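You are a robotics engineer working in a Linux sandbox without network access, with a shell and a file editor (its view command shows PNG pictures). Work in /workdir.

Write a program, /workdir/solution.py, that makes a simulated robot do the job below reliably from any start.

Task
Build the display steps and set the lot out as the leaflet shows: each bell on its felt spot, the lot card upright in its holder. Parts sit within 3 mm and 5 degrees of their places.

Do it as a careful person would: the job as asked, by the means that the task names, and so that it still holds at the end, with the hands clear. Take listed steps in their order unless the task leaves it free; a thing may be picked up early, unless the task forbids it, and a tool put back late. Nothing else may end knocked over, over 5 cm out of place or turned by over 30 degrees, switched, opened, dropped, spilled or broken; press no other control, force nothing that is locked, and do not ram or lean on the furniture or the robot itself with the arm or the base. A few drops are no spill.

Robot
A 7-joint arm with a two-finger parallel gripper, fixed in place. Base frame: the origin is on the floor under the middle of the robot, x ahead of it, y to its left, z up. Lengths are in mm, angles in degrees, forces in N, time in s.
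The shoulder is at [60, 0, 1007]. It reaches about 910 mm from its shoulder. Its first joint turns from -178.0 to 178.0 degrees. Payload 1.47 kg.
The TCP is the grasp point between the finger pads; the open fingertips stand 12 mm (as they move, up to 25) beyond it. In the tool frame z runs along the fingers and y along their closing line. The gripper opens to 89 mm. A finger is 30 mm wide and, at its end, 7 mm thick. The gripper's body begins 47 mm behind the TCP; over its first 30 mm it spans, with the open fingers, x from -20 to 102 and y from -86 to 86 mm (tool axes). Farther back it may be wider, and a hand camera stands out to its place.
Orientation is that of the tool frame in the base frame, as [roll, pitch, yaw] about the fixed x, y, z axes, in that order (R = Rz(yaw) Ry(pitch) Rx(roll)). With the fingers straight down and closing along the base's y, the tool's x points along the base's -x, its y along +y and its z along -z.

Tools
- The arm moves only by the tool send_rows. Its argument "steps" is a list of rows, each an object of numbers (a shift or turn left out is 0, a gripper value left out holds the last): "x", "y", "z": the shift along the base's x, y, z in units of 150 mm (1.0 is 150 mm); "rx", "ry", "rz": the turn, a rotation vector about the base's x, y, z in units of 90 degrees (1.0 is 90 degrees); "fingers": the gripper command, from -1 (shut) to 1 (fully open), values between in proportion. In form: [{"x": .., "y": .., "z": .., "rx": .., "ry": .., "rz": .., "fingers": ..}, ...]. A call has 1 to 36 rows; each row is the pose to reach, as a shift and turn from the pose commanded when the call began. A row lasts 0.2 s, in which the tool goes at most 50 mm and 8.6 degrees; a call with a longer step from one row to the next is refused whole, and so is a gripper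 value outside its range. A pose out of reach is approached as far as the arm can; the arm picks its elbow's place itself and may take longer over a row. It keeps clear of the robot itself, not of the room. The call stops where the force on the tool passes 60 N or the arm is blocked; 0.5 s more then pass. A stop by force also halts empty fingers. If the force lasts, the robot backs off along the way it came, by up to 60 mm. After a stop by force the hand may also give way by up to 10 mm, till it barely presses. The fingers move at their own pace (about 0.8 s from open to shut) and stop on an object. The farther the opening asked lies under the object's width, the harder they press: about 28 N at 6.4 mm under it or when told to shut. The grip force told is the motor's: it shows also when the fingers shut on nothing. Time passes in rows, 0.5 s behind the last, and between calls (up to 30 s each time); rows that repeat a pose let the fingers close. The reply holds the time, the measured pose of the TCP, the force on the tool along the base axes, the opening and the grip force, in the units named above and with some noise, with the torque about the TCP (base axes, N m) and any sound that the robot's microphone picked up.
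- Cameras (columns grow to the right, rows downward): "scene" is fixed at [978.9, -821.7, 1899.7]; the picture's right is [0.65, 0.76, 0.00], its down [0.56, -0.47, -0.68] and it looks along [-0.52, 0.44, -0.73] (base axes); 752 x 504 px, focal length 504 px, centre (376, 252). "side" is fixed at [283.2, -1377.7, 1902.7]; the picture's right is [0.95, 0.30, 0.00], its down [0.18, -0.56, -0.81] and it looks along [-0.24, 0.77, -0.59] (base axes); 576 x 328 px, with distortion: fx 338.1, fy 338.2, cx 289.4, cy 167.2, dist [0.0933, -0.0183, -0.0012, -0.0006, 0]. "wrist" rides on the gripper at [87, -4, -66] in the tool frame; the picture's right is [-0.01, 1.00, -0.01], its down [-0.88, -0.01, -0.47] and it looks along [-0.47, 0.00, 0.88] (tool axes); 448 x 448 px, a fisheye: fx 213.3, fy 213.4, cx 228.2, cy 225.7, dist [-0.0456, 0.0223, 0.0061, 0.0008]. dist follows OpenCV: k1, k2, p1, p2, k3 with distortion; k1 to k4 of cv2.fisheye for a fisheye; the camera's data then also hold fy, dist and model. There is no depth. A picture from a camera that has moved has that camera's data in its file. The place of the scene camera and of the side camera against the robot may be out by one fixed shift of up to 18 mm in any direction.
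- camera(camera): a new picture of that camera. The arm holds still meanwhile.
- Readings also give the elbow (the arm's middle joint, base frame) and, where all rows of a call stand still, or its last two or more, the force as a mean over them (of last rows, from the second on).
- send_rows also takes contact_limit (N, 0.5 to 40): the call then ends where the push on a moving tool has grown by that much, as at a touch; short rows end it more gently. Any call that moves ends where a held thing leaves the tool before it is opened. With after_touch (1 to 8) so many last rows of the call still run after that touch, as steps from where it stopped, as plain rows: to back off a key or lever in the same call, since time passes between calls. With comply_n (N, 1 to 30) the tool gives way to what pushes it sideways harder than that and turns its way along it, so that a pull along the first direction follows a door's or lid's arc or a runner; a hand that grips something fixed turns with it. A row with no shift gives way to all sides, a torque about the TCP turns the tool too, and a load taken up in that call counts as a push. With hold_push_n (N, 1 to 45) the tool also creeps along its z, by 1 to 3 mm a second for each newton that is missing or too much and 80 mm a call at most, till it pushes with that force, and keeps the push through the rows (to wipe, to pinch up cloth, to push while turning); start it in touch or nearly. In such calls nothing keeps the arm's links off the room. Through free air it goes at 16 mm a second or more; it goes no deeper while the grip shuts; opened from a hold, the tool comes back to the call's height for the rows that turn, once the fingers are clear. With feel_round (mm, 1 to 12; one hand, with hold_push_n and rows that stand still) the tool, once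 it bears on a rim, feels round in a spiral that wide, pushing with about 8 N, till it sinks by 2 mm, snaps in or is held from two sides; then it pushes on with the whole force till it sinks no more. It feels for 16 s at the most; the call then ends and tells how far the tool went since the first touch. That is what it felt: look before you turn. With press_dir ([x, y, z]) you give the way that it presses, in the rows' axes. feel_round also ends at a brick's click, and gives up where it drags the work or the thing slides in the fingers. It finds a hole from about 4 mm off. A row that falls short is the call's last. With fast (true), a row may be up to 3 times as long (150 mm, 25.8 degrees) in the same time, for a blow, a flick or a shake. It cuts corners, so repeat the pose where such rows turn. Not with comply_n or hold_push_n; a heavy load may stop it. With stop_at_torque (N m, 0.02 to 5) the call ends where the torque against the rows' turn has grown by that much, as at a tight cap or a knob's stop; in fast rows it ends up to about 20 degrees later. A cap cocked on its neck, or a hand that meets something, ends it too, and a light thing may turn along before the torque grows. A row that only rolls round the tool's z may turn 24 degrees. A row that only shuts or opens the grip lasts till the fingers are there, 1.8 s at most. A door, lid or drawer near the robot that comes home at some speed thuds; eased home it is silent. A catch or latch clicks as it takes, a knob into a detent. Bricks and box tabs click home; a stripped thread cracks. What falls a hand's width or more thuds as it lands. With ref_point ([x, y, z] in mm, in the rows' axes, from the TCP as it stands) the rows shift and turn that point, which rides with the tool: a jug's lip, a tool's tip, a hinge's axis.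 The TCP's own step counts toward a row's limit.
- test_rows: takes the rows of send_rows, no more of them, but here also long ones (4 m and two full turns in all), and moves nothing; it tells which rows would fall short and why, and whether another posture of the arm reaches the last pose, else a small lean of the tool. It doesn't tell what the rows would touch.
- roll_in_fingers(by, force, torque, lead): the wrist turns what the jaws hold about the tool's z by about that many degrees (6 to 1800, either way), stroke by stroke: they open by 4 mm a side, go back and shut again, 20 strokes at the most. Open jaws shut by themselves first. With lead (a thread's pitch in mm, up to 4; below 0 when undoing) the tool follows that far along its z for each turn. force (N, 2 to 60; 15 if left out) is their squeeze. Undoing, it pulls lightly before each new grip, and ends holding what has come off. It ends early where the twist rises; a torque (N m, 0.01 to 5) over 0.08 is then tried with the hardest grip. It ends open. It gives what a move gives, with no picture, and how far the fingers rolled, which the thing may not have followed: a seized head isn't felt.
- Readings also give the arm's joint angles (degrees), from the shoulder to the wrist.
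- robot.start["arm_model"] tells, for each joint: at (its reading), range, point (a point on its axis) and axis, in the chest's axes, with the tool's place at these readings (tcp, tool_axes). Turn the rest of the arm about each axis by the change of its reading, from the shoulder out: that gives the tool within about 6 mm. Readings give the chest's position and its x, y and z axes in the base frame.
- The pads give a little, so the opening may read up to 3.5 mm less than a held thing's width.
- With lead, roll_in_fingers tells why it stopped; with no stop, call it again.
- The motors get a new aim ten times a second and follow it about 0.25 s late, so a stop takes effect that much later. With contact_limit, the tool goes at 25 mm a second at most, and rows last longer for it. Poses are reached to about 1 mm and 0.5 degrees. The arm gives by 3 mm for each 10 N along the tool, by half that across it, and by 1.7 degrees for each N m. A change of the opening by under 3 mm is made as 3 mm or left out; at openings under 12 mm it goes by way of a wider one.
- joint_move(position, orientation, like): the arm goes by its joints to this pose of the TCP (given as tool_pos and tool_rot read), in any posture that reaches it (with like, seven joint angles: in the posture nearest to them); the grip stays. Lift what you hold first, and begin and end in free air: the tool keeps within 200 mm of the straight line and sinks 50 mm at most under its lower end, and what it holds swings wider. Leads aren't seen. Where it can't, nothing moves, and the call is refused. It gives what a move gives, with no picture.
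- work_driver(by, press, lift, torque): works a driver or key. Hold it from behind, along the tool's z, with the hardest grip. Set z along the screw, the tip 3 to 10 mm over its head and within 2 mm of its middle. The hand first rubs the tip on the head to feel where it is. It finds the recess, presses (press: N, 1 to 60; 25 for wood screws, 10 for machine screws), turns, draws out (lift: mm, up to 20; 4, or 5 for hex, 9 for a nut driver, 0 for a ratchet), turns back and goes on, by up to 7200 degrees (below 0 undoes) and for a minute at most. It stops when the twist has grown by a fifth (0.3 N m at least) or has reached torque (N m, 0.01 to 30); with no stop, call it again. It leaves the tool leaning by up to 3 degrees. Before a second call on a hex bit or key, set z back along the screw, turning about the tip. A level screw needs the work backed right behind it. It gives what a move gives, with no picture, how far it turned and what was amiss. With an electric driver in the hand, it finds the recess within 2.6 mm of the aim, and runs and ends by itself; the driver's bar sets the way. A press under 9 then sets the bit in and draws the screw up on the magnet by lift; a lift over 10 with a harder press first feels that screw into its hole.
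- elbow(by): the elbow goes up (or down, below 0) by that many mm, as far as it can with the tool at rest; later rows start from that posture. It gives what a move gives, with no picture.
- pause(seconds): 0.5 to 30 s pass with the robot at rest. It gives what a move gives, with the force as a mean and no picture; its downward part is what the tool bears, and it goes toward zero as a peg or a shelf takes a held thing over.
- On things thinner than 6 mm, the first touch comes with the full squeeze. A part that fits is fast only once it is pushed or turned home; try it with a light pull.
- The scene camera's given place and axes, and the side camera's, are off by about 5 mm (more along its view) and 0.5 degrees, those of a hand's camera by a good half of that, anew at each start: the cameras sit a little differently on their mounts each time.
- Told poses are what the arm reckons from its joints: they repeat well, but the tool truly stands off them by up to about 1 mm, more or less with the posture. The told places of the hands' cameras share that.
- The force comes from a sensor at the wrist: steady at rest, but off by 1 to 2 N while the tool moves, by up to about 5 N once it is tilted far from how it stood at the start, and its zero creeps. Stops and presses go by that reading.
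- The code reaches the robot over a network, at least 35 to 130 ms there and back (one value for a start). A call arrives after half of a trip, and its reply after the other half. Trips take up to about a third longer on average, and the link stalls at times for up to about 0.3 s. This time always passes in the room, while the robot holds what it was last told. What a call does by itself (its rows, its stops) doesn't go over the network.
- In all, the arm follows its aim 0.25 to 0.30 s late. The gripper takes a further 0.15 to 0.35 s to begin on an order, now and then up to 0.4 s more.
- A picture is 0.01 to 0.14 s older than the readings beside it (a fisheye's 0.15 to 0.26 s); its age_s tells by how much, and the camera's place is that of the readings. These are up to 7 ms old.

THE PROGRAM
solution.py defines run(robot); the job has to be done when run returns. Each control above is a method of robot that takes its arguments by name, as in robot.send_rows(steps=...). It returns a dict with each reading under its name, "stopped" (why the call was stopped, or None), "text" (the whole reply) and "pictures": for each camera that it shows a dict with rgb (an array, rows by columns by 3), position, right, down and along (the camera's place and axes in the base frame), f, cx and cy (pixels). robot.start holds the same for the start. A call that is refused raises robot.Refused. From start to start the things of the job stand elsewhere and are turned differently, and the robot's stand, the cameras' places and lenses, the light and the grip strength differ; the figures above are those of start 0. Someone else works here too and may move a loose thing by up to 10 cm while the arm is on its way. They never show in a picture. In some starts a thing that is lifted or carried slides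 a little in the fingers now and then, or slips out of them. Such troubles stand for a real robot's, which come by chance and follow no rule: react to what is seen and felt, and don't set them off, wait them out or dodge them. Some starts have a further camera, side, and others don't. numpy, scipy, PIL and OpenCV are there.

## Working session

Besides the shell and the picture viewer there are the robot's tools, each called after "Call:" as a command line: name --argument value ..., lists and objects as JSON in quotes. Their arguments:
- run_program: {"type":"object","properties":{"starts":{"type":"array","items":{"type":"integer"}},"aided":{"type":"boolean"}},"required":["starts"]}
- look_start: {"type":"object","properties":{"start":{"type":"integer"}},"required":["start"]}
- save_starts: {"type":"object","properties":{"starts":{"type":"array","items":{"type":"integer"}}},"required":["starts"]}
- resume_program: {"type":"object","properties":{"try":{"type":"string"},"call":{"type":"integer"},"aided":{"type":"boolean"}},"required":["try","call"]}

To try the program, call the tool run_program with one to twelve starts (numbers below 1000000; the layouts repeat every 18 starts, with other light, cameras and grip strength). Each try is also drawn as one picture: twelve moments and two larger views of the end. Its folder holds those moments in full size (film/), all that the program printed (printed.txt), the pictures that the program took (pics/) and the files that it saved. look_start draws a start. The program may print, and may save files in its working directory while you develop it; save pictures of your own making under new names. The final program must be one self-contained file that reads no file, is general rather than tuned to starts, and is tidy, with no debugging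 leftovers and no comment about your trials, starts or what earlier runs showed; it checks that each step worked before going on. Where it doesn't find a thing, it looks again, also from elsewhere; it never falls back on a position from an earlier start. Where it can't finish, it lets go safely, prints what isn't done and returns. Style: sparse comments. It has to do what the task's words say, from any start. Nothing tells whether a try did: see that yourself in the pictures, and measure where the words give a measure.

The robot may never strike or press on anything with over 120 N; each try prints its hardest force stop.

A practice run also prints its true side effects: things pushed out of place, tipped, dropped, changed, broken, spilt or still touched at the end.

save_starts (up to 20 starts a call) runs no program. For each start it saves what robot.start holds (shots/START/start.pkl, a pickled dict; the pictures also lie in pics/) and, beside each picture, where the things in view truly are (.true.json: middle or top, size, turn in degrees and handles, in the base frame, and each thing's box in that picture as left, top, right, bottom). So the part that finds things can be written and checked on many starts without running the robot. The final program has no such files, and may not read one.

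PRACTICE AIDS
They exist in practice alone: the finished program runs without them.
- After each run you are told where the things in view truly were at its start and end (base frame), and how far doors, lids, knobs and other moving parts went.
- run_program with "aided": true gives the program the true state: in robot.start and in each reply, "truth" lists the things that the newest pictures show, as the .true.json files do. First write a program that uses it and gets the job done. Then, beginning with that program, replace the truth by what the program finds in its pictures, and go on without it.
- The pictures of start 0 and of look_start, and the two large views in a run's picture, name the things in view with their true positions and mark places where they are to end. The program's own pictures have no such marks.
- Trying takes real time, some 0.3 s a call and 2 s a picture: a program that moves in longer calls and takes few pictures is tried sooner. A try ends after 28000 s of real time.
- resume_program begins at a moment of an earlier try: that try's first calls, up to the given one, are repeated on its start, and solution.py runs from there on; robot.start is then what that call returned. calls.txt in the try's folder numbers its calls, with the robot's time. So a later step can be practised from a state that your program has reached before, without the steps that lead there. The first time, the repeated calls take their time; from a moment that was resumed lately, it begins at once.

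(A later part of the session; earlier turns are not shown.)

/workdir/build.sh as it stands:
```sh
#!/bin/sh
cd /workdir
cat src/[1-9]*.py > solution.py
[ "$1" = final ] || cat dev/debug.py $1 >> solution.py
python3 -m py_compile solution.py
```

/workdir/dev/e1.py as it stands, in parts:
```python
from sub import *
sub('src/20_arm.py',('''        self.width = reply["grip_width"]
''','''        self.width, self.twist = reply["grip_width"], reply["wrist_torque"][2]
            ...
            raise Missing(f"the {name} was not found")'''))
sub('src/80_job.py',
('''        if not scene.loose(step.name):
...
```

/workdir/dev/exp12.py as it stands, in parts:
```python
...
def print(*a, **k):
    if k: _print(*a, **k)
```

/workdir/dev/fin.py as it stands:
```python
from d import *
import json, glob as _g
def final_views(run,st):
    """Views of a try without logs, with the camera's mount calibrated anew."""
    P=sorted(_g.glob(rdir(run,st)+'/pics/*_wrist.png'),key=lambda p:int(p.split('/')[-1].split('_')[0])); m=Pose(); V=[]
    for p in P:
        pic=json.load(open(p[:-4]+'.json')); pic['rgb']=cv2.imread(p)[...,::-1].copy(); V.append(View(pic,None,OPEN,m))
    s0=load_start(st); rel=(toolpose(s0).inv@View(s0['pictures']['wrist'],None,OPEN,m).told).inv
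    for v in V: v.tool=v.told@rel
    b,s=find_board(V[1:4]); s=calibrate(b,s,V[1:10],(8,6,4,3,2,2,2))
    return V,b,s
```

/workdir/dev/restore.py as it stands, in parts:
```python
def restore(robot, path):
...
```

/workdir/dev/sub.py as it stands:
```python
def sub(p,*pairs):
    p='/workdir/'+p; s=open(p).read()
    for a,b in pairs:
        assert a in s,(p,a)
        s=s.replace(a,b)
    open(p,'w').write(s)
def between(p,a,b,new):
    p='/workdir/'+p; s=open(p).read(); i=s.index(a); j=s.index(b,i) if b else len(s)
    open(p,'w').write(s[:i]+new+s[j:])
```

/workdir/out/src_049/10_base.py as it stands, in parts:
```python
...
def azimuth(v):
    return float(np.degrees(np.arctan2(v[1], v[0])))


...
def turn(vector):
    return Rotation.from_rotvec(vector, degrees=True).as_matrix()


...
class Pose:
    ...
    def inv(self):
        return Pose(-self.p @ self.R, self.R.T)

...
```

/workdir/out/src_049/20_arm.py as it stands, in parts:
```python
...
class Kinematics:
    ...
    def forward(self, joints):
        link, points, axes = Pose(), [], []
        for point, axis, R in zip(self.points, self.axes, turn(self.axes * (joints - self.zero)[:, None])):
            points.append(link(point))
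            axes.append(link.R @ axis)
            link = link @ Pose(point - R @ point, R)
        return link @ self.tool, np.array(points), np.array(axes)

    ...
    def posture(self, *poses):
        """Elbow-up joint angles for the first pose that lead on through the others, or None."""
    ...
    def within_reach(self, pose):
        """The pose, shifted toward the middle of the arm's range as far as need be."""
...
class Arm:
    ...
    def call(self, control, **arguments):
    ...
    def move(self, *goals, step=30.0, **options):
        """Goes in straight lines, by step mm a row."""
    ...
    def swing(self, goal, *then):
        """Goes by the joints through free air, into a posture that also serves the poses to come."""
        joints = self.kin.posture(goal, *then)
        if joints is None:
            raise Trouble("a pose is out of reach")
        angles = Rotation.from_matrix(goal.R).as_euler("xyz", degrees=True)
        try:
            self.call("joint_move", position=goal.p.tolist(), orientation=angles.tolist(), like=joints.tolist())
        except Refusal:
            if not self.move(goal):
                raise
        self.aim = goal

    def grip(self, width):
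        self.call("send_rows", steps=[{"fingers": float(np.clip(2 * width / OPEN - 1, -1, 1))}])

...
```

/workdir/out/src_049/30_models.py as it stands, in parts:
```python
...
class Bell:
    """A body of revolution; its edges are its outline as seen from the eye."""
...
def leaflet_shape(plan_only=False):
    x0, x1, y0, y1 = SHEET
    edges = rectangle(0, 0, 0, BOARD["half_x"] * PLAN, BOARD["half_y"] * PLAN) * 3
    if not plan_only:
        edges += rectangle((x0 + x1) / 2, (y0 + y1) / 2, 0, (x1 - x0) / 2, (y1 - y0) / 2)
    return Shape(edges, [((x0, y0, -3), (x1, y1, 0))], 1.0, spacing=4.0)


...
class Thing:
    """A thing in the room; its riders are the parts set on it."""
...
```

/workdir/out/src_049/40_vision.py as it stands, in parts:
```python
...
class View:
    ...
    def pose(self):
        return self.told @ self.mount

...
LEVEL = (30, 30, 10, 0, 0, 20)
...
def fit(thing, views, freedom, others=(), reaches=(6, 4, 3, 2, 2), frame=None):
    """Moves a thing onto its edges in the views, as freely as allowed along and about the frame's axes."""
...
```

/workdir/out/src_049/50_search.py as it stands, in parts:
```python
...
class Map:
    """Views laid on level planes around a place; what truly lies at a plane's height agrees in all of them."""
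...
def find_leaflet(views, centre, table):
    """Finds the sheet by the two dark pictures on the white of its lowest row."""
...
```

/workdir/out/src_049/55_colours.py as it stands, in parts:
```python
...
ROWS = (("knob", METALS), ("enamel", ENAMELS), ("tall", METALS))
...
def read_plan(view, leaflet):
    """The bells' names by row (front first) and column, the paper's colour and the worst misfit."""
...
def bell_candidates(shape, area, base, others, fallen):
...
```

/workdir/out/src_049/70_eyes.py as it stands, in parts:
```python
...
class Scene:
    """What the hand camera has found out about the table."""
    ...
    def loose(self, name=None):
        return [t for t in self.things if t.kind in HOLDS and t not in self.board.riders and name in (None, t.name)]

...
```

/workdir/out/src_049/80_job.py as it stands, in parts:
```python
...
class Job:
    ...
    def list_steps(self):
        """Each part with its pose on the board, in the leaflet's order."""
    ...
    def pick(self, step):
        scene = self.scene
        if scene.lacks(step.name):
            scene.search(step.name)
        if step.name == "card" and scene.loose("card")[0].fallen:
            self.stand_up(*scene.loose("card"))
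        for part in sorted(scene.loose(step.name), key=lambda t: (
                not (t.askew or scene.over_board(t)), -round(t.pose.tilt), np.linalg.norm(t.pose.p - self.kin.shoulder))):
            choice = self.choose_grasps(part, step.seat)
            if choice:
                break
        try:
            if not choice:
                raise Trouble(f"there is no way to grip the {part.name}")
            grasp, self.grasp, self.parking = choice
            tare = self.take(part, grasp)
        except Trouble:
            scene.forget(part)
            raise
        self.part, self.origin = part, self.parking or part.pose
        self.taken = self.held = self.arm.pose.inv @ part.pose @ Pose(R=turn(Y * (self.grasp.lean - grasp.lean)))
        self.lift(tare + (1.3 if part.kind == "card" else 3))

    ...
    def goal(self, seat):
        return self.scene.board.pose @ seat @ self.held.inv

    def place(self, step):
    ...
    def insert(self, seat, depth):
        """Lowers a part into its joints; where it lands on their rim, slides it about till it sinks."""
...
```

Call:
run_program --starts '[116,117,118,119,120,121,122,123,124,125]'

```text
start 116: the program ran to its end; ended at 889 s after 643 calls; force stops 0; side effects: none; picture: runs/049_start116/film.png
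truly, at the start (base frame, mm): display board middle [516.0, 159.0, 751.0], turned 36.0 degrees; stepped cheek middle [774.0, -37.0, 803.0], turned -127.0 degrees; stepped cheek middle [803.0, 1.0, 803.0], turned 53.0 degrees; slotted brace middle [447.0, 517.0, 768.0], turned 133.0 degrees; display tread middle [296.0, 381.0, 756.0], turned 133.0 degrees; display tread middle [349.0, 432.0, 756.0], turned 136.0 degrees; display tread middle [415.0, 471.0, 756.0], turned 138.0 degrees; brass knob bell middle [654.0, -79.0, 766.0], turned -17.0 degrees; nickel knob bell middle [694.0, -175.0, 766.0], turned -154.0 degrees; copper knob bell middle [754.0, -169.0, 766.0], turned -77.0 degrees; blue enamel bell middle [621.0, -116.0, 775.0], turned -19.0 degrees; red enamel bell middle [802.0, -178.0, 775.0], turned -11.0 degrees; green enamel bell middle [657.0, -144.0, 775.0], turned -53.0 degrees; tall nickel bell middle [669.0, -12.0, 786.0], turned -137.0 degrees; tall copper bell middle [752.0, -225.0, 786.0], turned 55.0 degrees; tall brass bell middle [753.0, -89.0, 786.0], turned -65.0 degrees
truly, at the end (base frame, mm): display board middle [516.0, 159.0, 751.0], turned 36.0 degrees; stepped cheek middle [435.0, 128.0, 801.0], turned 36.0 degrees; stepped cheek middle [571.0, 226.0, 801.0], turned 36.0 degrees; slotted brace middle [461.0, 235.0, 824.0], turned 36.0 degrees; display tread middle [536.0, 131.0, 786.0], turned 36.0 degrees; display tread middle [503.0, 177.0, 820.0], turned 36.0 degrees; display tread middle [471.0, 223.0, 854.0], turned 36.0 degrees; brass knob bell middle [495.0, 102.0, 813.0], turned -57.0 degrees; nickel knob bell middle [536.0, 132.0, 813.0], turned 167.0 degrees; copper knob bell middle [578.0, 162.0, 813.0], turned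 -116.0 degrees; blue enamel bell middle [462.0, 147.0, 856.0], turned -44.0 degrees; red enamel bell middle [503.0, 177.0, 856.0], turned 130.0 degrees; green enamel bell middle [546.0, 208.0, 856.0], turned -92.0 degrees; tall nickel bell middle [429.0, 193.0, 900.0], turned -116.0 degrees; tall copper bell middle [471.0, 223.0, 900.0], turned 105.0 degrees; tall brass bell middle [512.0, 253.0, 900.0], turned -29.0 degrees
The steps are built and the lot is set out.

start 117: the program ran to its end; ended at 1179 s after 784 calls; force stops 0; side effects: none; picture: runs/049_start117/film.png
truly, at the start (base frame, mm): display board middle [528.0, 132.0, 748.0], turned 46.0 degrees; stepped cheek middle [784.0, -62.0, 796.0], turned -145.0 degrees; stepped cheek middle [821.0, -37.0, 796.0], turned -145.0 degrees; slotted brace middle [374.0, 516.0, 764.0], turned 148.0 degrees; display tread middle [263.0, 355.0, 753.0], turned 148.0 degrees; display tread middle [306.0, 416.0, 753.0], turned 148.0 degrees; display tread middle [351.0, 473.0, 753.0], turned 143.0 degrees; brass knob bell middle [777.0, -188.0, 762.0], turned -63.0 degrees; nickel knob bell middle [663.0, -73.0, 762.0], turned -8.0 degrees; copper knob bell middle [615.0, -60.0, 762.0], turned -147.0 degrees; blue enamel bell middle [690.0, -32.0, 770.0], turned -109.0 degrees; red enamel bell middle [674.0, -176.0, 770.0], turned 70.0 degrees; green enamel bell middle [641.0, -112.0, 770.0], turned 134.0 degrees; tall nickel bell middle [728.0, -146.0, 780.0], turned 87.0 degrees; tall copper bell middle [732.0, -76.0, 780.0], turned -139.0 degrees; tall brass bell middle [714.0, -227.0, 780.0], turned -9.0 degrees
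truly, at the end (base frame, mm): display board middle [529.0, 132.0, 748.0], turned 46.0 degrees; stepped cheek middle [460.0, 90.0, 794.0], turned 46.0 degrees; stepped cheek middle [569.0, 202.0, 794.0], turned 46.0 degrees; slotted brace middle [466.0, 192.0, 816.0], turned 46.0 degrees; display tread middle [552.0, 110.0, 780.0], turned -134.0 degrees; display tread middle [515.0, 146.0, 812.0], turned 46.0 degrees; display tread middle [478.0, 182.0, 843.0], turned 46.0 degrees; brass knob bell middle [649.0, -170.0, 1037.0], turned 54.0 degrees; nickel knob bell middle [653.0, -75.0, 762.0], turned -12.0 degrees; copper knob bell middle [606.0, -59.0, 762.0], turned -150.0 degrees; blue enamel bell middle [481.0, 113.0, 845.0], turned -139.0 degrees; red enamel bell middle [514.0, 147.0, 845.0], turned 40.0 degrees; green enamel bell middle [549.0, 180.0, 845.0], turned 45.0 degrees; tall nickel bell middle [444.0, 147.0, 887.0], turned 118.0 degrees; tall copper bell middle [477.0, 181.0, 887.0], turned -109.0 degrees; tall brass bell middle [511.0, 215.0, 887.0], turned 38.0 degrees
Setting the tread: the tread is not where it was.
Setting the tread: the part slipped out of the fingers.
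Setting the brass knob: the part slipped out of the fingers.
Setting the brass knob: the fingers missed the brass knob.
Setting the brass knob: the fingers missed the brass knob.
Setting the brass knob: there is no way to grip the brass knob.
Setting the brass knob: a move was refused (it found no way there; nothing moved).
Setting the brass knob: a move was refused (it found no way there; nothing moved).
Setting the brass knob: a pose is out of reach.
Setting the brass knob: a move was refused (it found no way there; nothing moved).
Setting the brass knob: a pose is out of reach.
Setting the brass knob: a move was refused (it found no way there; nothing moved).
Stopped because a pose is out of reach. Not done: brass knob, nickel knob, copper knob, card.
The hand could not be taken clear: a pose is out of reach.

start 118: the program ran to its end; ended at 848 s after 641 calls; force stops 0; side effects: none; picture: runs/049_start118/film.png
truly, at the start (base frame, mm): display board middle [547.0, 83.0, 758.0], turned -170.0 degrees; stepped cheek middle [793.0, -125.0, 809.0], turned -153.0 degrees; stepped cheek middle [835.0, -103.0, 809.0], turned -153.0 degrees; slotted brace middle [513.0, 472.0, 775.0], turned 109.0 degrees; display tread middle [323.0, 411.0, 763.0], turned 109.0 degrees; display tread middle [387.0, 427.0, 763.0], turned 109.0 degrees; display tread middle [457.0, 453.0, 763.0], turned 110.0 degrees; brass knob bell middle [665.0, -218.0, 773.0], turned 124.0 degrees; nickel knob bell middle [715.0, -193.0, 773.0], turned -113.0 degrees; copper knob bell middle [639.0, -148.0, 773.0], turned 107.0 degrees; blue enamel bell middle [776.0, -222.0, 782.0], turned -94.0 degrees; red enamel bell middle [695.0, -121.0, 782.0], turned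 -134.0 degrees; green enamel bell middle [617.0, -88.0, 782.0], turned -90.0 degrees; tall nickel bell middle [709.0, -54.0, 792.0], turned 94.0 degrees; tall copper bell middle [759.0, -140.0, 792.0], turned -141.0 degrees; tall brass bell middle [699.0, -261.0, 792.0], turned -124.0 degrees
truly, at the end (base frame, mm): display board middle [547.0, 83.0, 758.0], turned -169.0 degrees; stepped cheek middle [632.0, 77.0, 807.0], turned -169.0 degrees; stepped cheek middle [471.0, 46.0, 807.0], turned -169.0 degrees; slotted brace middle [564.0, -8.0, 830.0], turned 11.0 degrees; display tread middle [542.0, 115.0, 793.0], turned 10.0 degrees; display tread middle [551.0, 62.0, 826.0], turned 10.0 degrees; display tread middle [561.0, 8.0, 859.0], turned 10.0 degrees; brass knob bell middle [591.0, 125.0, 819.0], turned -120.0 degrees; nickel knob bell middle [541.0, 115.0, 819.0], turned 2.0 degrees; copper knob bell middle [492.0, 106.0, 819.0], turned -137.0 degrees; blue enamel bell middle [601.0, 71.0, 861.0], turned -158.0 degrees; red enamel bell middle [552.0, 62.0, 861.0], turned -19.0 degrees; green enamel bell middle [502.0, 52.0, 861.0], turned 70.0 degrees; tall nickel bell middle [611.0, 16.0, 905.0], turned 105.0 degrees; tall copper bell middle [561.0, 8.0, 905.0], turned -131.0 degrees; tall brass bell middle [510.0, -1.0, 905.0], turned -113.0 degrees
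The steps are built and the lot is set out.

start 119: the program ran to its end; ended at 889 s after 633 calls; force stops 0; side effects: none; picture: runs/049_start119/film.png
truly, at the start (base frame, mm): display board middle [435.0, 352.0, 755.0], turned -23.0 degrees; stepped cheek middle [736.0, 273.0, 808.0], turned -123.0 degrees; stepped cheek middle [761.0, 313.0, 808.0], turned -123.0 degrees; slotted brace middle [241.0, 675.0, 773.0], turned 154.0 degrees; display tread middle [147.0, 495.0, 761.0], turned 157.0 degrees; display tread middle [179.0, 561.0, 761.0], turned 154.0 degrees; display tread middle [212.0, 627.0, 761.0], turned 154.0 degrees; brass knob bell middle [616.0, 154.0, 770.0], turned 133.0 degrees; nickel knob bell middle [687.0, 135.0, 770.0], turned 128.0 degrees; copper knob bell middle [620.0, 215.0, 770.0], turned -143.0 degrees; blue enamel bell middle [773.0, 194.0, 780.0], turned -139.0 degrees; red enamel bell middle [734.0, 83.0, 780.0], turned 61.0 degrees; green enamel bell middle [566.0, 184.0, 780.0], turned -154.0 degrees; tall nickel bell middle [632.0, 266.0, 790.0], turned 81.0 degrees; tall copper bell middle [701.0, 250.0, 790.0], turned 103.0 degrees; tall brass bell middle [713.0, 183.0, 790.0], turned 17.0 degrees
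truly, at the end (base frame, mm): display board middle [434.0, 352.0, 755.0], turned -23.0 degrees; stepped cheek middle [366.0, 405.0, 806.0], turned -23.0 degrees; stepped cheek middle [520.0, 340.0, 806.0], turned -23.0 degrees; slotted brace middle [471.0, 438.0, 829.0], turned -23.0 degrees; display tread middle [421.0, 321.0, 791.0], turned -23.0 degrees; display tread middle [443.0, 372.0, 825.0], turned -23.0 degrees; display tread middle [465.0, 424.0, 858.0], turned -23.0 degrees; brass knob bell middle [373.0, 341.0, 817.0], turned 6.0 degrees; nickel knob bell middle [421.0, 321.0, 817.0], turned 1.0 degrees; copper knob bell middle [469.0, 301.0, 817.0], turned 89.0 degrees; blue enamel bell middle [395.0, 392.0, 860.0], turned -102.0 degrees; red enamel bell middle [443.0, 373.0, 860.0], turned -53.0 degrees; green enamel bell middle [490.0, 352.0, 860.0], turned 78.0 degrees; tall nickel bell middle [418.0, 444.0, 905.0], turned 104.0 degrees; tall copper bell middle [465.0, 424.0, 905.0], turned 95.0 degrees; tall brass bell middle [512.0, 404.0, 905.0], turned 9.0 degrees
The steps are built and the lot is set out.

start 120: the program ran to its end; ended at 870 s after 640 calls; force stops 0; side effects: none; picture: runs/049_start120/film.png
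truly, at the start (base frame, mm): display board middle [435.0, 165.0, 761.0], turned -125.0 degrees; stepped cheek middle [687.0, -1.0, 812.0], turned -132.0 degrees; stepped cheek middle [718.0, 34.0, 812.0], turned -132.0 degrees; slotted brace middle [382.0, 506.0, 778.0], turned 108.0 degrees; display tread middle [195.0, 449.0, 767.0], turned -69.0 degrees; display tread middle [262.0, 471.0, 767.0], turned 108.0 degrees; display tread middle [338.0, 490.0, 767.0], turned 107.0 degrees; brass knob bell middle [667.0, -55.0, 776.0], turned 113.0 degrees; nickel knob bell middle [526.0, -71.0, 776.0], turned -158.0 degrees; copper knob bell middle [666.0, -169.0, 776.0], turned -22.0 degrees; blue enamel bell middle [558.0, -104.0, 785.0], turned -69.0 degrees; red enamel bell middle [579.0, -29.0, 785.0], turned 63.0 degrees; green enamel bell middle [725.0, -92.0, 785.0], turned -42.0 degrees; tall nickel bell middle [620.0, -150.0, 795.0], turned 166.0 degrees; tall copper bell middle [656.0, -104.0, 795.0], turned 112.0 degrees; tall brass bell middle [569.0, 27.0, 795.0], turned 145.0 degrees
truly, at the end (base frame, mm): display board middle [436.0, 165.0, 761.0], turned -125.0 degrees; stepped cheek middle [499.0, 219.0, 810.0], turned -125.0 degrees; stepped cheek middle [407.0, 86.0, 810.0], turned -125.0 degrees; slotted brace middle [510.0, 113.0, 832.0], turned 55.0 degrees; display tread middle [409.0, 184.0, 795.0], turned -125.0 degrees; display tread middle [454.0, 153.0, 828.0], turned 55.0 degrees; display tread middle [497.0, 122.0, 861.0], turned 55.0 degrees; brass knob bell middle [438.0, 225.0, 821.0], turned -102.0 degrees; nickel knob bell middle [409.0, 183.0, 821.0], turned 3.0 degrees; copper knob bell middle [380.0, 143.0, 821.0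], turned 138.0 degrees; blue enamel bell middle [482.0, 194.0, 863.0], turned 106.0 degrees; red enamel bell middle [454.0, 153.0, 863.0], turned -152.0 degrees; green enamel bell middle [425.0, 112.0, 863.0], turned 118.0 degrees; tall nickel bell middle [526.0, 163.0, 905.0], turned -169.0 degrees; tall copper bell middle [496.0, 122.0, 905.0], turned 153.0 degrees; tall brass bell middle [469.0, 81.0, 905.0], turned 170.0 degrees
The steps are built and the lot is set out.

start 121: the program ran to its end; ended at 938 s after 659 calls; force stops 0; side effects: none; picture: runs/049_start121/film.png
truly, at the start (base frame, mm): display board middle [532.0, 232.0, 758.0], turned -147.0 degrees; stepped cheek middle [783.0, 71.0, 809.0], turned -123.0 degrees; stepped cheek middle [809.0, 111.0, 809.0], turned -123.0 degrees; slotted brace middle [427.0, 616.0, 775.0], turned 127.0 degrees; display tread middle [265.0, 498.0, 763.0], turned 127.0 degrees; display tread middle [333.0, 533.0, 763.0], turned 127.0 degrees; display tread middle [384.0, 594.0, 763.0], turned 129.0 degrees; brass knob bell middle [637.0, -26.0, 773.0], turned -43.0 degrees; nickel knob bell middle [669.0, -58.0, 773.0], turned 22.0 degrees; copper knob bell middle [689.0, 27.0, 773.0], turned 38.0 degrees; blue enamel bell middle [728.0, -87.0, 782.0], turned -152.0 degrees; red enamel bell middle [784.0, -131.0, 782.0], turned 166.0 degrees; green enamel bell middle [773.0, -24.0, 782.0], turned -21.0 degrees; tall nickel bell middle [823.0, -27.0, 792.0], turned 163.0 degrees; tall copper bell middle [743.0, 43.0, 792.0], turned 86.0 degrees; tall brass bell middle [678.0, 82.0, 792.0], turned 10.0 degrees
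truly, at the end (base frame, mm): display board middle [532.0, 232.0, 758.0], turned -147.0 degrees; stepped cheek middle [613.0, 258.0, 807.0], turned -147.0 degrees; stepped cheek middle [475.0, 169.0, 807.0], turned -147.0 degrees; slotted brace middle [582.0, 154.0, 830.0], turned 33.0 degrees; display tread middle [514.0, 259.0, 793.0], turned 33.0 degrees; display tread middle [544.0, 214.0, 826.0], turned 33.0 degrees; display tread middle [573.0, 168.0, 860.0], turned 33.0 degrees; brass knob bell middle [557.0, 287.0, 819.0], turned 126.0 degrees; nickel knob bell middle [515.0, 259.0, 819.0], turned 144.0 degrees; copper knob bell middle [472.0, 233.0, 819.0], turned 161.0 degrees; blue enamel bell middle [587.0, 241.0, 861.0], turned -29.0 degrees; red enamel bell middle [544.0, 214.0, 861.0], turned 168.0 degrees; green enamel bell middle [502.0, 185.0, 861.0], turned 102.0 degrees; tall nickel bell middle [616.0, 195.0, 905.0], turned -179.0 degrees; tall copper bell middle [573.0, 168.0, 905.0], turned 104.0 degrees; tall brass bell middle [530.0, 140.0, 905.0], turned 12.0 degrees
Setting the red enamel: the red enamel is not where it was.
The steps are built and the lot is set out.

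start 122: the program ran to its end; ended at 1196 s after 766 calls; force stops 0; side effects: none; picture: runs/049_start122/film.png
truly, at the start (base frame, mm): display board middle [483.0, 297.0, 743.0], turned 140.0 degrees; stepped cheek middle [735.0, 132.0, 794.0], turned -121.0 degrees; stepped cheek middle [759.0, 172.0, 794.0], turned -121.0 degrees; slotted brace middle [275.0, 589.0, 760.0], turned 147.0 degrees; display tread middle [172.0, 417.0, 748.0], turned -28.0 degrees; display tread middle [202.0, 485.0, 748.0], turned 147.0 degrees; display tread middle [241.0, 546.0, 748.0], turned 147.0 degrees; brass knob bell middle [732.0, 10.0, 757.0], turned -125.0 degrees; nickel knob bell middle [718.0, -50.0, 757.0], turned -104.0 degrees; copper knob bell middle [562.0, 49.0, 757.0], turned 46.0 degrees; blue enamel bell middle [682.0, -8.0, 767.0], turned 124.0 degrees; red enamel bell middle [645.0, 84.0, 767.0], turned -22.0 degrees; green enamel bell middle [621.0, 16.0, 767.0], turned 164.0 degrees; tall nickel bell middle [775.0, 36.0, 777.0], turned 52.0 degrees; tall copper bell middle [612.0, 126.0, 777.0], turned 128.0 degrees; tall brass bell middle [695.0, 62.0, 777.0], turned 130.0 degrees
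truly, at the end (base frame, mm): display board middle [483.0, 297.0, 743.0], turned 140.0 degrees; stepped cheek middle [532.0, 228.0, 792.0], turned 140.0 degrees; stepped cheek middle [406.0, 332.0, 792.0], turned 140.0 degrees; slotted brace middle [424.0, 226.0, 815.0], turned -40.0 degrees; display tread middle [504.0, 321.0, 777.0], turned 140.0 degrees; display tread middle [470.0, 280.0, 811.0], turned -40.0 degrees; display tread middle [435.0, 238.0, 844.0], turned -40.0 degrees; brass knob bell middle [543.0, 288.0, 803.0], turned -74.0 degrees; nickel knob bell middle [503.0, 321.0, 803.0], turned -54.0 degrees; copper knob bell middle [465.0, 353.0, 803.0], turned 96.0 degrees; blue enamel bell middle [508.0, 247.0, 846.0], turned 174.0 degrees; red enamel bell middle [470.0, 279.0, 846.0], turned 14.0 degrees; green enamel bell middle [431.0, 311.0, 846.0], turned -146.0 degrees; tall nickel bell middle [474.0, 205.0, 889.0], turned 72.0 degrees; tall copper bell middle [434.0, 238.0, 889.0], turned 104.0 degrees; tall brass bell middle [396.0, 270.0, 889.0], turned 120.0 degrees
Setting the cheek: the part slipped out of the fingers.
Setting the cheek: something is in the way of the cheek.
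Setting the cheek: the cheek is not where it was.
The steps are built and the lot is set out.

start 123: the program ran to its end; ended at 913 s after 685 calls; force stops 0; side effects: none; picture: runs/049_start123/film.png
truly, at the start (base frame, mm): display board middle [531.0, 158.0, 758.0], turned 77.0 degrees; stepped cheek middle [738.0, -46.0, 808.0], turned -128.0 degrees; stepped cheek middle [766.0, -10.0, 808.0], turned -128.0 degrees; slotted brace middle [398.0, 498.0, 774.0], turned 140.0 degrees; display tread middle [270.0, 352.0, 763.0], turned 140.0 degrees; display tread middle [315.0, 406.0, 763.0], turned -41.0 degrees; display tread middle [360.0, 460.0, 763.0], turned 140.0 degrees; brass knob bell middle [714.0, -127.0, 772.0], turned -75.0 degrees; nickel knob bell middle [554.0, -102.0, 772.0], turned -164.0 degrees; copper knob bell middle [728.0, -198.0, 772.0], turned 109.0 degrees; blue enamel bell middle [616.0, -99.0, 781.0], turned 136.0 degrees; red enamel bell middle [780.0, -149.0, 781.0], turned 85.0 degrees; green enamel bell middle [680.0, -181.0, 781.0], turned -39.0 degrees; tall nickel bell middle [635.0, -150.0, 791.0], turned 130.0 degrees; tall copper bell middle [629.0, -38.0, 791.0], turned 142.0 degrees; tall brass bell middle [687.0, -65.0, 791.0], turned 103.0 degrees
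truly, at the end (base frame, mm): display board middle [532.0, 158.0, 758.0], turned 77.0 degrees; stepped cheek middle [494.0, 85.0, 806.0], turned 77.0 degrees; stepped cheek middle [531.0, 240.0, 806.0], turned 77.0 degrees; slotted brace middle [446.0, 178.0, 828.0], turned 77.0 degrees; display tread middle [564.0, 150.0, 791.0], turned 77.0 degrees; display tread middle [512.0, 162.0, 824.0], turned -103.0 degrees; display tread middle [460.0, 175.0, 856.0], turned 76.0 degrees; brass knob bell middle [552.0, 103.0, 817.0], turned -74.0 degrees; nickel knob bell middle [564.0, 151.0, 817.0], turned -162.0 degrees; copper knob bell middle [575.0, 199.0, 817.0], turned 110.0 degrees; blue enamel bell middle [501.0, 115.0, 858.0], turned 137.0 degrees; red enamel bell middle [512.0, 163.0, 858.0], turned -94.0 degrees; green enamel bell middle [523.0, 211.0, 858.0], turned -37.0 degrees; tall nickel bell middle [448.0, 126.0, 900.0], turned 161.0 degrees; tall copper bell middle [460.0, 175.0, 900.0], turned -171.0 degrees; tall brass bell middle [471.0, 222.0, 900.0], turned 150.0 degrees
The steps are built and the lot is set out.

start 124: the program ran to its end; ended at 878 s after 664 calls; force stops 0; side effects: none; picture: runs/049_start124/film.png
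truly, at the start (base frame, mm): display board middle [449.0, 229.0, 760.0], turned -131.0 degrees; stepped cheek middle [745.0, 154.0, 809.0], turned -120.0 degrees; stepped cheek middle [767.0, 192.0, 809.0], turned -120.0 degrees; slotted brace middle [283.0, 594.0, 776.0], turned 141.0 degrees; display tread middle [175.0, 446.0, 765.0], turned 140.0 degrees; display tread middle [203.0, 504.0, 765.0], turned 141.0 degrees; display tread middle [246.0, 557.0, 765.0], turned 141.0 degrees; brass knob bell middle [656.0, 60.0, 774.0], turned -51.0 degrees; nickel knob bell middle [705.0, 19.0, 774.0], turned -135.0 degrees; copper knob bell middle [609.0, 73.0, 774.0], turned -58.0 degrees; blue enamel bell middle [643.0, 109.0, 783.0], turned -136.0 degrees; red enamel bell middle [701.0, 63.0, 783.0], turned 43.0 degrees; green enamel bell middle [756.0, -17.0, 783.0], turned -66.0 degrees; tall nickel bell middle [711.0, 112.0, 793.0], turned 30.0 degrees; tall copper bell middle [636.0, 177.0, 793.0], turned 62.0 degrees; tall brass bell middle [780.0, 65.0, 793.0], turned 172.0 degrees
truly, at the end (base frame, mm): display board middle [466.0, 303.0, 760.0], turned -132.0 degrees; stepped cheek middle [533.0, 347.0, 807.0], turned -132.0 degrees; stepped cheek middle [429.0, 231.0, 807.0], turned -132.0 degrees; slotted brace middle [530.0, 245.0, 828.0], turned 48.0 degrees; display tread middle [442.0, 324.0, 793.0], turned 48.0 degrees; display tread middle [481.0, 288.0, 825.0], turned 48.0 degrees; display tread middle [520.0, 254.0, 856.0], turned 48.0 degrees; brass knob bell middle [475.0, 360.0, 818.0], turned 87.0 degrees; nickel knob bell middle [443.0, 324.0, 818.0], turned 3.0 degrees; copper knob bell middle [411.0, 288.0, 818.0], turned 65.0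 degrees; blue enamel bell middle [513.0, 325.0, 858.0], turned -13.0 degrees; red enamel bell middle [482.0, 289.0, 858.0], turned -179.0 degrees; green enamel bell middle [449.0, 253.0, 858.0], turned 72.0 degrees; tall nickel bell middle [552.0, 291.0, 899.0], turned 63.0 degrees; tall copper bell middle [520.0, 255.0, 899.0], turned 81.0 degrees; tall brass bell middle [488.0, 219.0, 899.0], turned -155.0 degrees
The steps are built and the lot is set out.

start 125: the program ran to its end; ended at 911 s after 684 calls; force stops 0; side effects: none; picture: runs/049_start125/film.png
truly, at the start (base frame, mm): display board middle [483.0, 278.0, 747.0], turned 158.0 degrees; stepped cheek middle [736.0, 116.0, 796.0], turned -135.0 degrees; stepped cheek middle [768.0, 148.0, 796.0], turned -135.0 degrees; slotted brace middle [360.0, 634.0, 763.0], turned 128.0 degrees; display tread middle [205.0, 520.0, 752.0], turned 128.0 degrees; display tread middle [260.0, 562.0, 752.0], turned 128.0 degrees; display tread middle [315.0, 605.0, 752.0], turned 128.0 degrees; brass knob bell middle [767.0, 33.0, 761.0], turned 109.0 degrees; nickel knob bell middle [641.0, 77.0, 761.0], turned -58.0 degrees; copper knob bell middle [641.0, -9.0, 761.0], turned 134.0 degrees; blue enamel bell middle [602.0, 29.0, 770.0], turned -71.0 degrees; red enamel bell middle [578.0, 91.0, 770.0], turned 151.0 degrees; green enamel bell middle [680.0, -49.0, 770.0], turned 39.0 degrees; tall nickel bell middle [703.0, 39.0, 780.0], turned -46.0 degrees; tall copper bell middle [608.0, 136.0, 780.0], turned -174.0 degrees; tall brass bell middle [694.0, 104.0, 780.0], turned 104.0 degrees
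truly, at the end (base frame, mm): display board middle [483.0, 278.0, 747.0], turned 157.0 degrees; stepped cheek middle [548.0, 228.0, 795.0], turned 157.0 degrees; stepped cheek middle [402.0, 289.0, 795.0], turned 157.0 degrees; slotted brace middle [449.0, 196.0, 816.0], turned -22.0 degrees; display tread middle [495.0, 307.0, 780.0], turned -22.0 degrees; display tread middle [475.0, 259.0, 812.0], turned -23.0 degrees; display tread middle [456.0, 210.0, 845.0], turned -23.0 degrees; brass knob bell middle [541.0, 288.0, 805.0], turned 176.0 degrees; nickel knob bell middle [495.0, 308.0, 805.0], turned 11.0 degrees; copper knob bell middle [450.0, 326.0, 805.0], turned -159.0 degrees; blue enamel bell middle [521.0, 239.0, 846.0], turned -4.0 degrees; red enamel bell middle [475.0, 258.0, 846.0], turned -112.0 degrees; green enamel bell middle [429.0, 278.0, 846.0], turned 106.0 degrees; tall nickel bell middle [500.0, 192.0, 889.0], turned -23.0 degrees; tall copper bell middle [455.0, 211.0, 889.0], turned -165.0 degrees; tall brass bell middle [409.0, 229.0, 889.0], turned 96.0 degrees
Setting the nickel knob: the fingers missed the nickel knob.
The steps are built and the lot is set out.
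```

```bash
cd /workdir; n=$(ls runs/049_start117/pics/*_wrist.png | wc -l); echo $n; python3 dev/mont.py 49 117 $((n-16)) $((n-14)) $((n-13)) $((n-12)) $((n-9)) $((n-5)) $((n-3)) $((n-2)) $((n-1)); tail -50 runs/049_start117/calls.txt | awk '{printf "%s:%s:%s ", $1,$2,$4}'; cat dev/mont.py
```

```text
133
133
731:1085.7:camera 732:1087.1:joint_move 733:1088.2:pause 734:1088.3:camera 735:1115.5:joint_move 736:1117.9:send_rows 737:1119.1:pause 738:1119.2:camera 739:1120.8:send_rows 740:1121.9:pause 741:1122.0:camera 742:1123.0:send_rows 743:1124.2:send_rows 744:1125.7:send_rows 745:1127.7:send_rows 746:1128.5:send_rows 747:1129.8:send_rows 748:1131.3:send_rows 749:1132.2:send_rows 750:1134.1:send_rows 751:1135.6:send_rows 752:1136.5:send_rows 753:1138.8:send_rows 754:1140.4:send_rows 755:1141.2:send_rows 756:1144.1:send_rows 757:1146.6:send_rows 758:1147.5:send_rows 759:1150.7:send_rows 760:1152.5:send_rows 761:1153.3:send_rows 762:1157.2:send_rows 763:1158.9:send_rows 764:1159.8:send_rows 765:1161.0:send_rows 766:1162.1:pause 767:1163.2:send_rows 768:1164.9:send_rows 769:1167.2:send_rows 770:1168.3:send_rows 771:1169.5:pause 772:1170.5:send_rows 773:1171.6:pause 774:1172.7:pause 775:1173.8:send_rows 776:1174.9:pause 777:1176.0:pause 778:1177.1:send_rows 779:1178.2:pause 780:1179.3:pause """mont.py RUN START i j k ...: wrist pictures by index (negative from the end)."""
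import sys,glob,cv2,numpy as np
run,s=int(sys.argv[1]),int(sys.argv[2])
P=sorted(glob.glob(f'/workdir/runs/{run:03d}_start{s}/pics/*_wrist.png'),key=lambda p:int(p.split('/')[-1].split('_')[0]))
ims=[]
for i in map(int,sys.argv[3:]):
    im=cv2.resize(cv2.imread(P[i]),(500,500),interpolation=cv2.INTER_CUBIC); cv2.putText(im,f"{i}:"+P[i].split('/')[-1][:3],(5,25),0,0.8,(0,0,255),2); ims.append(im)
while len(ims)%3: ims.append(ims[0]*0)
cv2.imwrite('/workdir/out/a.png',np.vstack([np.hstack(ims[k:k+3]) for k in range(0,len(ims),3)]))
print(len(P))
```

View /workdir/out/a.png

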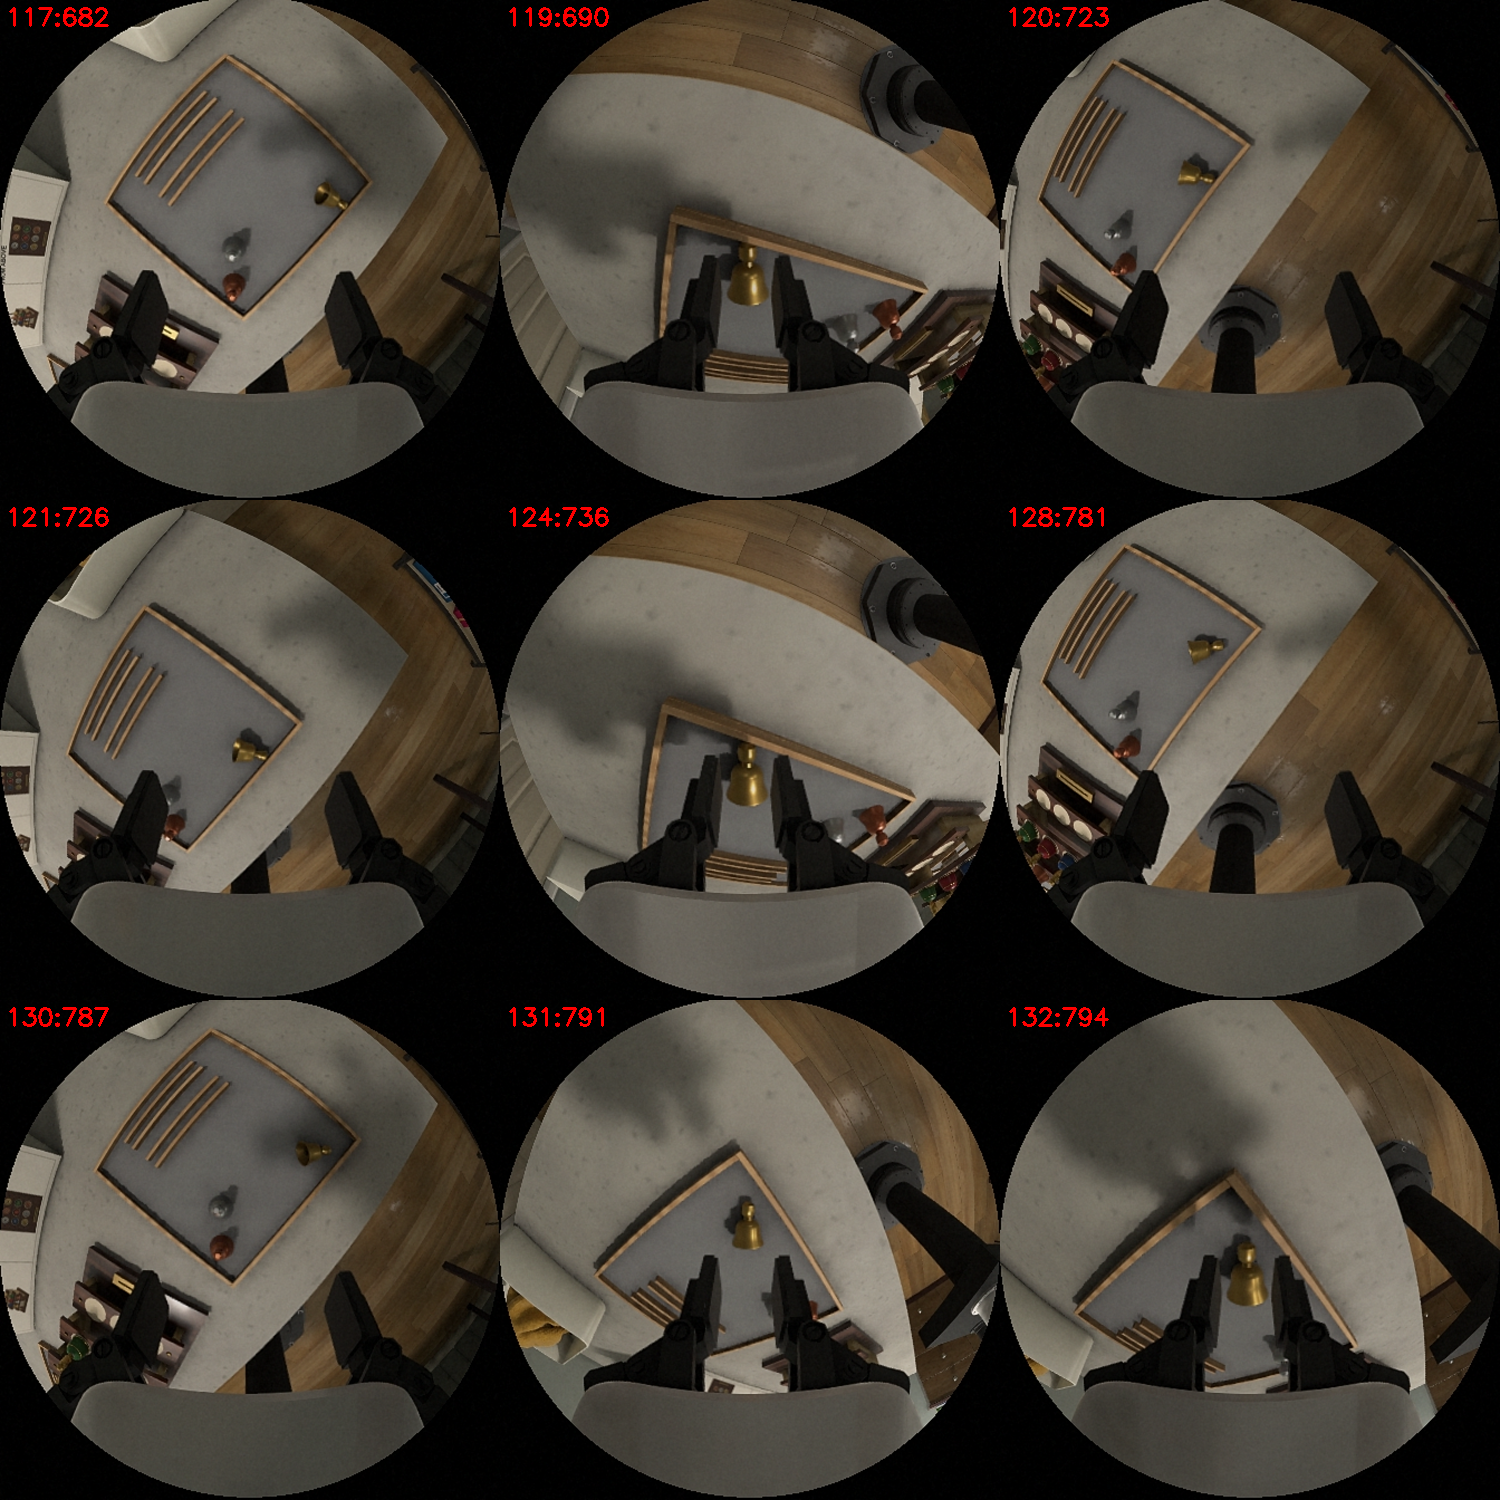

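Call:
save_starts --starts '[116,117,118,119,120,121,122,123,124,125]'

```text
shots/116: start.pkl, pics/000_scene.true.json, pics/000_wrist.true.json, pics/000_side.true.json
shots/117: start.pkl, pics/000_scene.true.json, pics/000_wrist.true.json, pics/000_side.true.json
shots/118: start.pkl, pics/000_scene.true.json, pics/000_wrist.true.json, pics/000_side.true.json
shots/119: start.pkl, pics/000_scene.true.json, pics/000_wrist.true.json, pics/000_side.true.json
shots/120: start.pkl, pics/000_scene.true.json, pics/000_wrist.true.json, pics/000_side.true.json
shots/121: start.pkl, pics/000_scene.true.json, pics/000_wrist.true.json, pics/000_side.true.json
shots/122: start.pkl, pics/000_scene.true.json, pics/000_wrist.true.json, pics/000_side.true.json
shots/123: start.pkl, pics/000_scene.true.json, pics/000_wrist.true.json, pics/000_side.true.json
shots/124: start.pkl, pics/000_scene.true.json, pics/000_wrist.true.json, pics/000_side.true.json
shots/125: start.pkl, pics/000_scene.true.json, pics/000_wrist.true.json, pics/000_side.true.json
```

```bash
cd /workdir/dev; cat > c50.py <<'E'
from fin import *
V,b,s=final_views(49,117)
shape=Bell('knob',s); base=b.pose.p[2]-9.6*s
area=Map(V[128:131],V[132].tool.p,80,1.5)
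t=max(bell_candidates(shape,area,base,[b],True),key=lambda t:t.support); t.name='brass knob'
print(t.support,t.pose.p,t.pose.tilt,azimuth(t.pose.R[:,2]),b.pose.p,b.pose.yaw)
plan=[[f'{f} {k}' for f in fs] for k,fs in ROWS]; plan[2]=['nickel tall','copper tall','brass tall']
j=Job.__new__(Job); sc=Scene.__new__(Scene); j.scene=sc; sc.plan=plan; sc.scale=s
things=[('board',b.pose.p,b.pose.R,False)]
for st in j.list_steps()[:12]:
    p=b.pose@st.seat; things.append((st.name,p.p,p.R,True))
lf=find_leaflet(V[1:4],b.pose.p,b.pose.p[2]-16*s); things.append(('leaflet',lf.pose.p,lf.pose.R,False))
things.append((t.name,t.pose.p,t.pose.R,False))
pl=Thing('plan',leaflet_shape(True),lf.pose); fit(lf,V[1:4]+[V[10]],LEVEL,(),(4,3,2)); pl.pose=lf.pose
p2,white,m=read_plan(V[10],pl); print(p2,white,m)
pickle.dump(dict(scale=s,white=white,mount=(V[0].mount.p,V[0].mount.R),things=things,plan=p2,trays={'bells':np.array([700,-110,740.]),'treads':np.array([306,416,750.])},held=None),open('/workdir/out/s117.pkl','wb'))
E
python3 c50.py; cat > exp18.py <<'E'

_swing = Arm.swing
def swing(self, goal, *then):
    print('swing', np.round(self.reply['joint angles']), '->', self.kin.posture(goal, *then), self.pose.p, goal.p, goal.R[:, 2])
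    _swing(self, goal, *then)
Arm.swing = swing
def run(robot):
    job = restore(robot, '/workdir/out/s117.pkl'); sc = job.scene
    step = job.steps[12]; part = sc.loose('brass knob')[0]
    take = Job.take; lift = Job.lift
    def fake(self, part, grasp):
        part.pose = Pose(self.arm.pose(grasp.pose.inv.p) - Z * 3, part.pose.R); return self.arm.load
    Job.take = fake
    job.pick(step)
    Job.take = take
    try:
        job.place(step)
        print('placed', step.part is not None)
    except Trouble as t:
        print(t, job.arm.reply['text'])
E
cd ..; ./build.sh "dev/restore.py dev/exp18.py"; sed -n 763,770p runs/049_start117/calls.txt
```

```text
0.797637658024541 [ 701.51 -184.59  755.06] 103.85059983563144 -90.38992715306617 [528.83 131.65 750.08] 45.70985659793894
[['brass knob', 'nickel knob', 'copper knob'], ['blue enamel', 'red enamel', 'green enamel'], ['nickel tall', 'copper tall', 'brass tall']] [165.66 156.79 140.23] 0.06464664216166631
763 1158.9 s send_rows
764 1159.8 s send_rows
765 1161.0 s send_rows
766 1162.1 s pause
767 1163.2 s send_rows
768 1164.9 s send_rows
769 1167.2 s send_rows
770 1168.3 s send_rows
```

Call:
resume_program --try "049_start117" --call 766

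```text
start 117: the program ran to its end; ended at 1170 s after 7 calls; force stops 0; side effects: none; picture: runs/051_start117/film.png
truly, at the start (base frame, mm): display board middle [528.0, 132.0, 748.0], turned 46.0 degrees; stepped cheek middle [784.0, -62.0, 796.0], turned -145.0 degrees; stepped cheek middle [821.0, -37.0, 796.0], turned -145.0 degrees; slotted brace middle [374.0, 516.0, 764.0], turned 148.0 degrees; display tread middle [263.0, 355.0, 753.0], turned 148.0 degrees; display tread middle [306.0, 416.0, 753.0], turned 148.0 degrees; display tread middle [351.0, 473.0, 753.0], turned 143.0 degrees; brass knob bell middle [777.0, -188.0, 762.0], turned -63.0 degrees; nickel knob bell middle [663.0, -73.0, 762.0], turned -8.0 degrees; copper knob bell middle [615.0, -60.0, 762.0], turned -147.0 degrees; blue enamel bell middle [690.0, -32.0, 770.0], turned -109.0 degrees; red enamel bell middle [674.0, -176.0, 770.0], turned 70.0 degrees; green enamel bell middle [641.0, -112.0, 770.0], turned 134.0 degrees; tall nickel bell middle [728.0, -146.0, 780.0], turned 87.0 degrees; tall copper bell middle [732.0, -76.0, 780.0], turned -139.0 degrees; tall brass bell middle [714.0, -227.0, 780.0], turned -9.0 degrees
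truly, at the end (base frame, mm): display board middle [529.0, 132.0, 748.0], turned 46.0 degrees; stepped cheek middle [460.0, 90.0, 794.0], turned 46.0 degrees; stepped cheek middle [569.0, 202.0, 794.0], turned 46.0 degrees; slotted brace middle [466.0, 192.0, 816.0], turned 46.0 degrees; display tread middle [552.0, 110.0, 780.0], turned -134.0 degrees; display tread middle [515.0, 146.0, 812.0], turned 46.0 degrees; display tread middle [478.0, 182.0, 843.0], turned 46.0 degrees; brass knob bell middle [648.0, -166.0, 1036.0], turned 53.0 degrees; nickel knob bell middle [653.0, -75.0, 762.0], turned -12.0 degrees; copper knob bell middle [606.0, -59.0, 762.0], turned -150.0 degrees; blue enamel bell middle [481.0, 113.0, 845.0], turned -139.0 degrees; red enamel bell middle [514.0, 147.0, 845.0], turned 40.0 degrees; green enamel bell middle [549.0, 180.0, 845.0], turned 45.0 degrees; tall nickel bell middle [444.0, 147.0, 887.0], turned 118.0 degrees; tall copper bell middle [477.0, 181.0, 887.0], turned -109.0 degrees; tall brass bell middle [511.0, 215.0, 887.0], turned 38.0 degrees
swing [-17.  42.  -3.  42.   2.  96.  71.] -> [ -23.42   51.03   19.93   59.73   46.27  135.45 -121.9 ] [ 669.2 -209.1 1053.5] [ 520.02   74.34 1054.81] [-0.72  0.69 -0.08]
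a move was refused (it found no way there; nothing moved) time_s: 1169.8
tool_pos: [656.9, -188.2, 1053.0]
tool_rot: [173.4, -3.9, -97.8]
contact_force: [-0.3, -0.2, -0.1]
wrist_torque: [0.02, -0.06, 0.04]
grip_width: 14.5
finger_force: 28.0
joint angles: [-14.0, 50.2, -5.6, 27.1, -0.6, 108.6, 80.1]
elbow: [309.9, -66.9, 1154.1]
out of reach, approached as far as the arm can: row 2 (row 2: the arm is stretched; short by 7.0 mm and 4.0 degrees)
joints allow a turn about the tool's z of: [100.0, -260.0]
chest position: [0.0, 0.1, 1006.9]
chest axes: [[1.0, 0.0, 0.0], [0.0, 1.0, 0.0], [0.0, 0.0, 1.0]]
```

```bash
cd /workdir; cat > /tmp/e.py <<'E'
import sys; sys.path.insert(0,'/workdir/dev')
from sub import *
between('src/20_arm.py','''        angles = Rotation.from_matrix(goal.R)''','''    def grip(self''','''        try:
            self.take_posture(goal, joints)
        except Refusal:
            if not self.move(goal):
                raise

    def take_posture(self, goal, joints, splits=3):
        """A joint move; one that is refused is made in halves."""
        angles = Rotation.from_matrix(goal.R).as_euler("xyz", degrees=True)
        try:
            self.call("joint_move", position=goal.p.tolist(), orientation=angles.tolist(), like=joints.tolist())
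            self.aim = goal
        except Refusal:
            if not splits:
                raise
            halfway = (joints + self.reply["joint angles"]) / 2
            place = np.r_[(self.pose.p + goal.p)[:2] / 2, max(self.pose.p[2], goal.p[2])]
            self.take_posture(self.kin.within_reach(Pose(place, self.kin.forward(halfway)[0].R)), halfway, splits - 1)
            self.take_posture(goal, joints, splits - 1)

''')
sub('src/80_job.py',('''        self.part, self.origin = part, self.parking or part.pose
        self.taken = self.held = self.arm.pose.inv @ part.pose @ Pose(R=turn(Y * (self.grasp.lean - grasp.lean)))
''','''        pose = part.pose @ Pose(R=turn(Y * (self.grasp.lean - grasp.lean)))
        self.part, self.origin = part, self.parking or pose
        self.taken = self.held = self.arm.pose.inv @ pose
'''))
E
python3 /tmp/e.py; cat >> dev/exp18.py <<'E'
_tp = Arm.take_posture
def tp(self, goal, joints, splits=3):
    if splits < 3: print(' part', splits, np.round(self.reply['joint angles']), joints.round(), goal.p.round())
    _tp(self, goal, joints, splits)
Arm.take_posture = tp
E
./build.sh "dev/restore.py dev/exp18.py"
```

```text
(no output)
```

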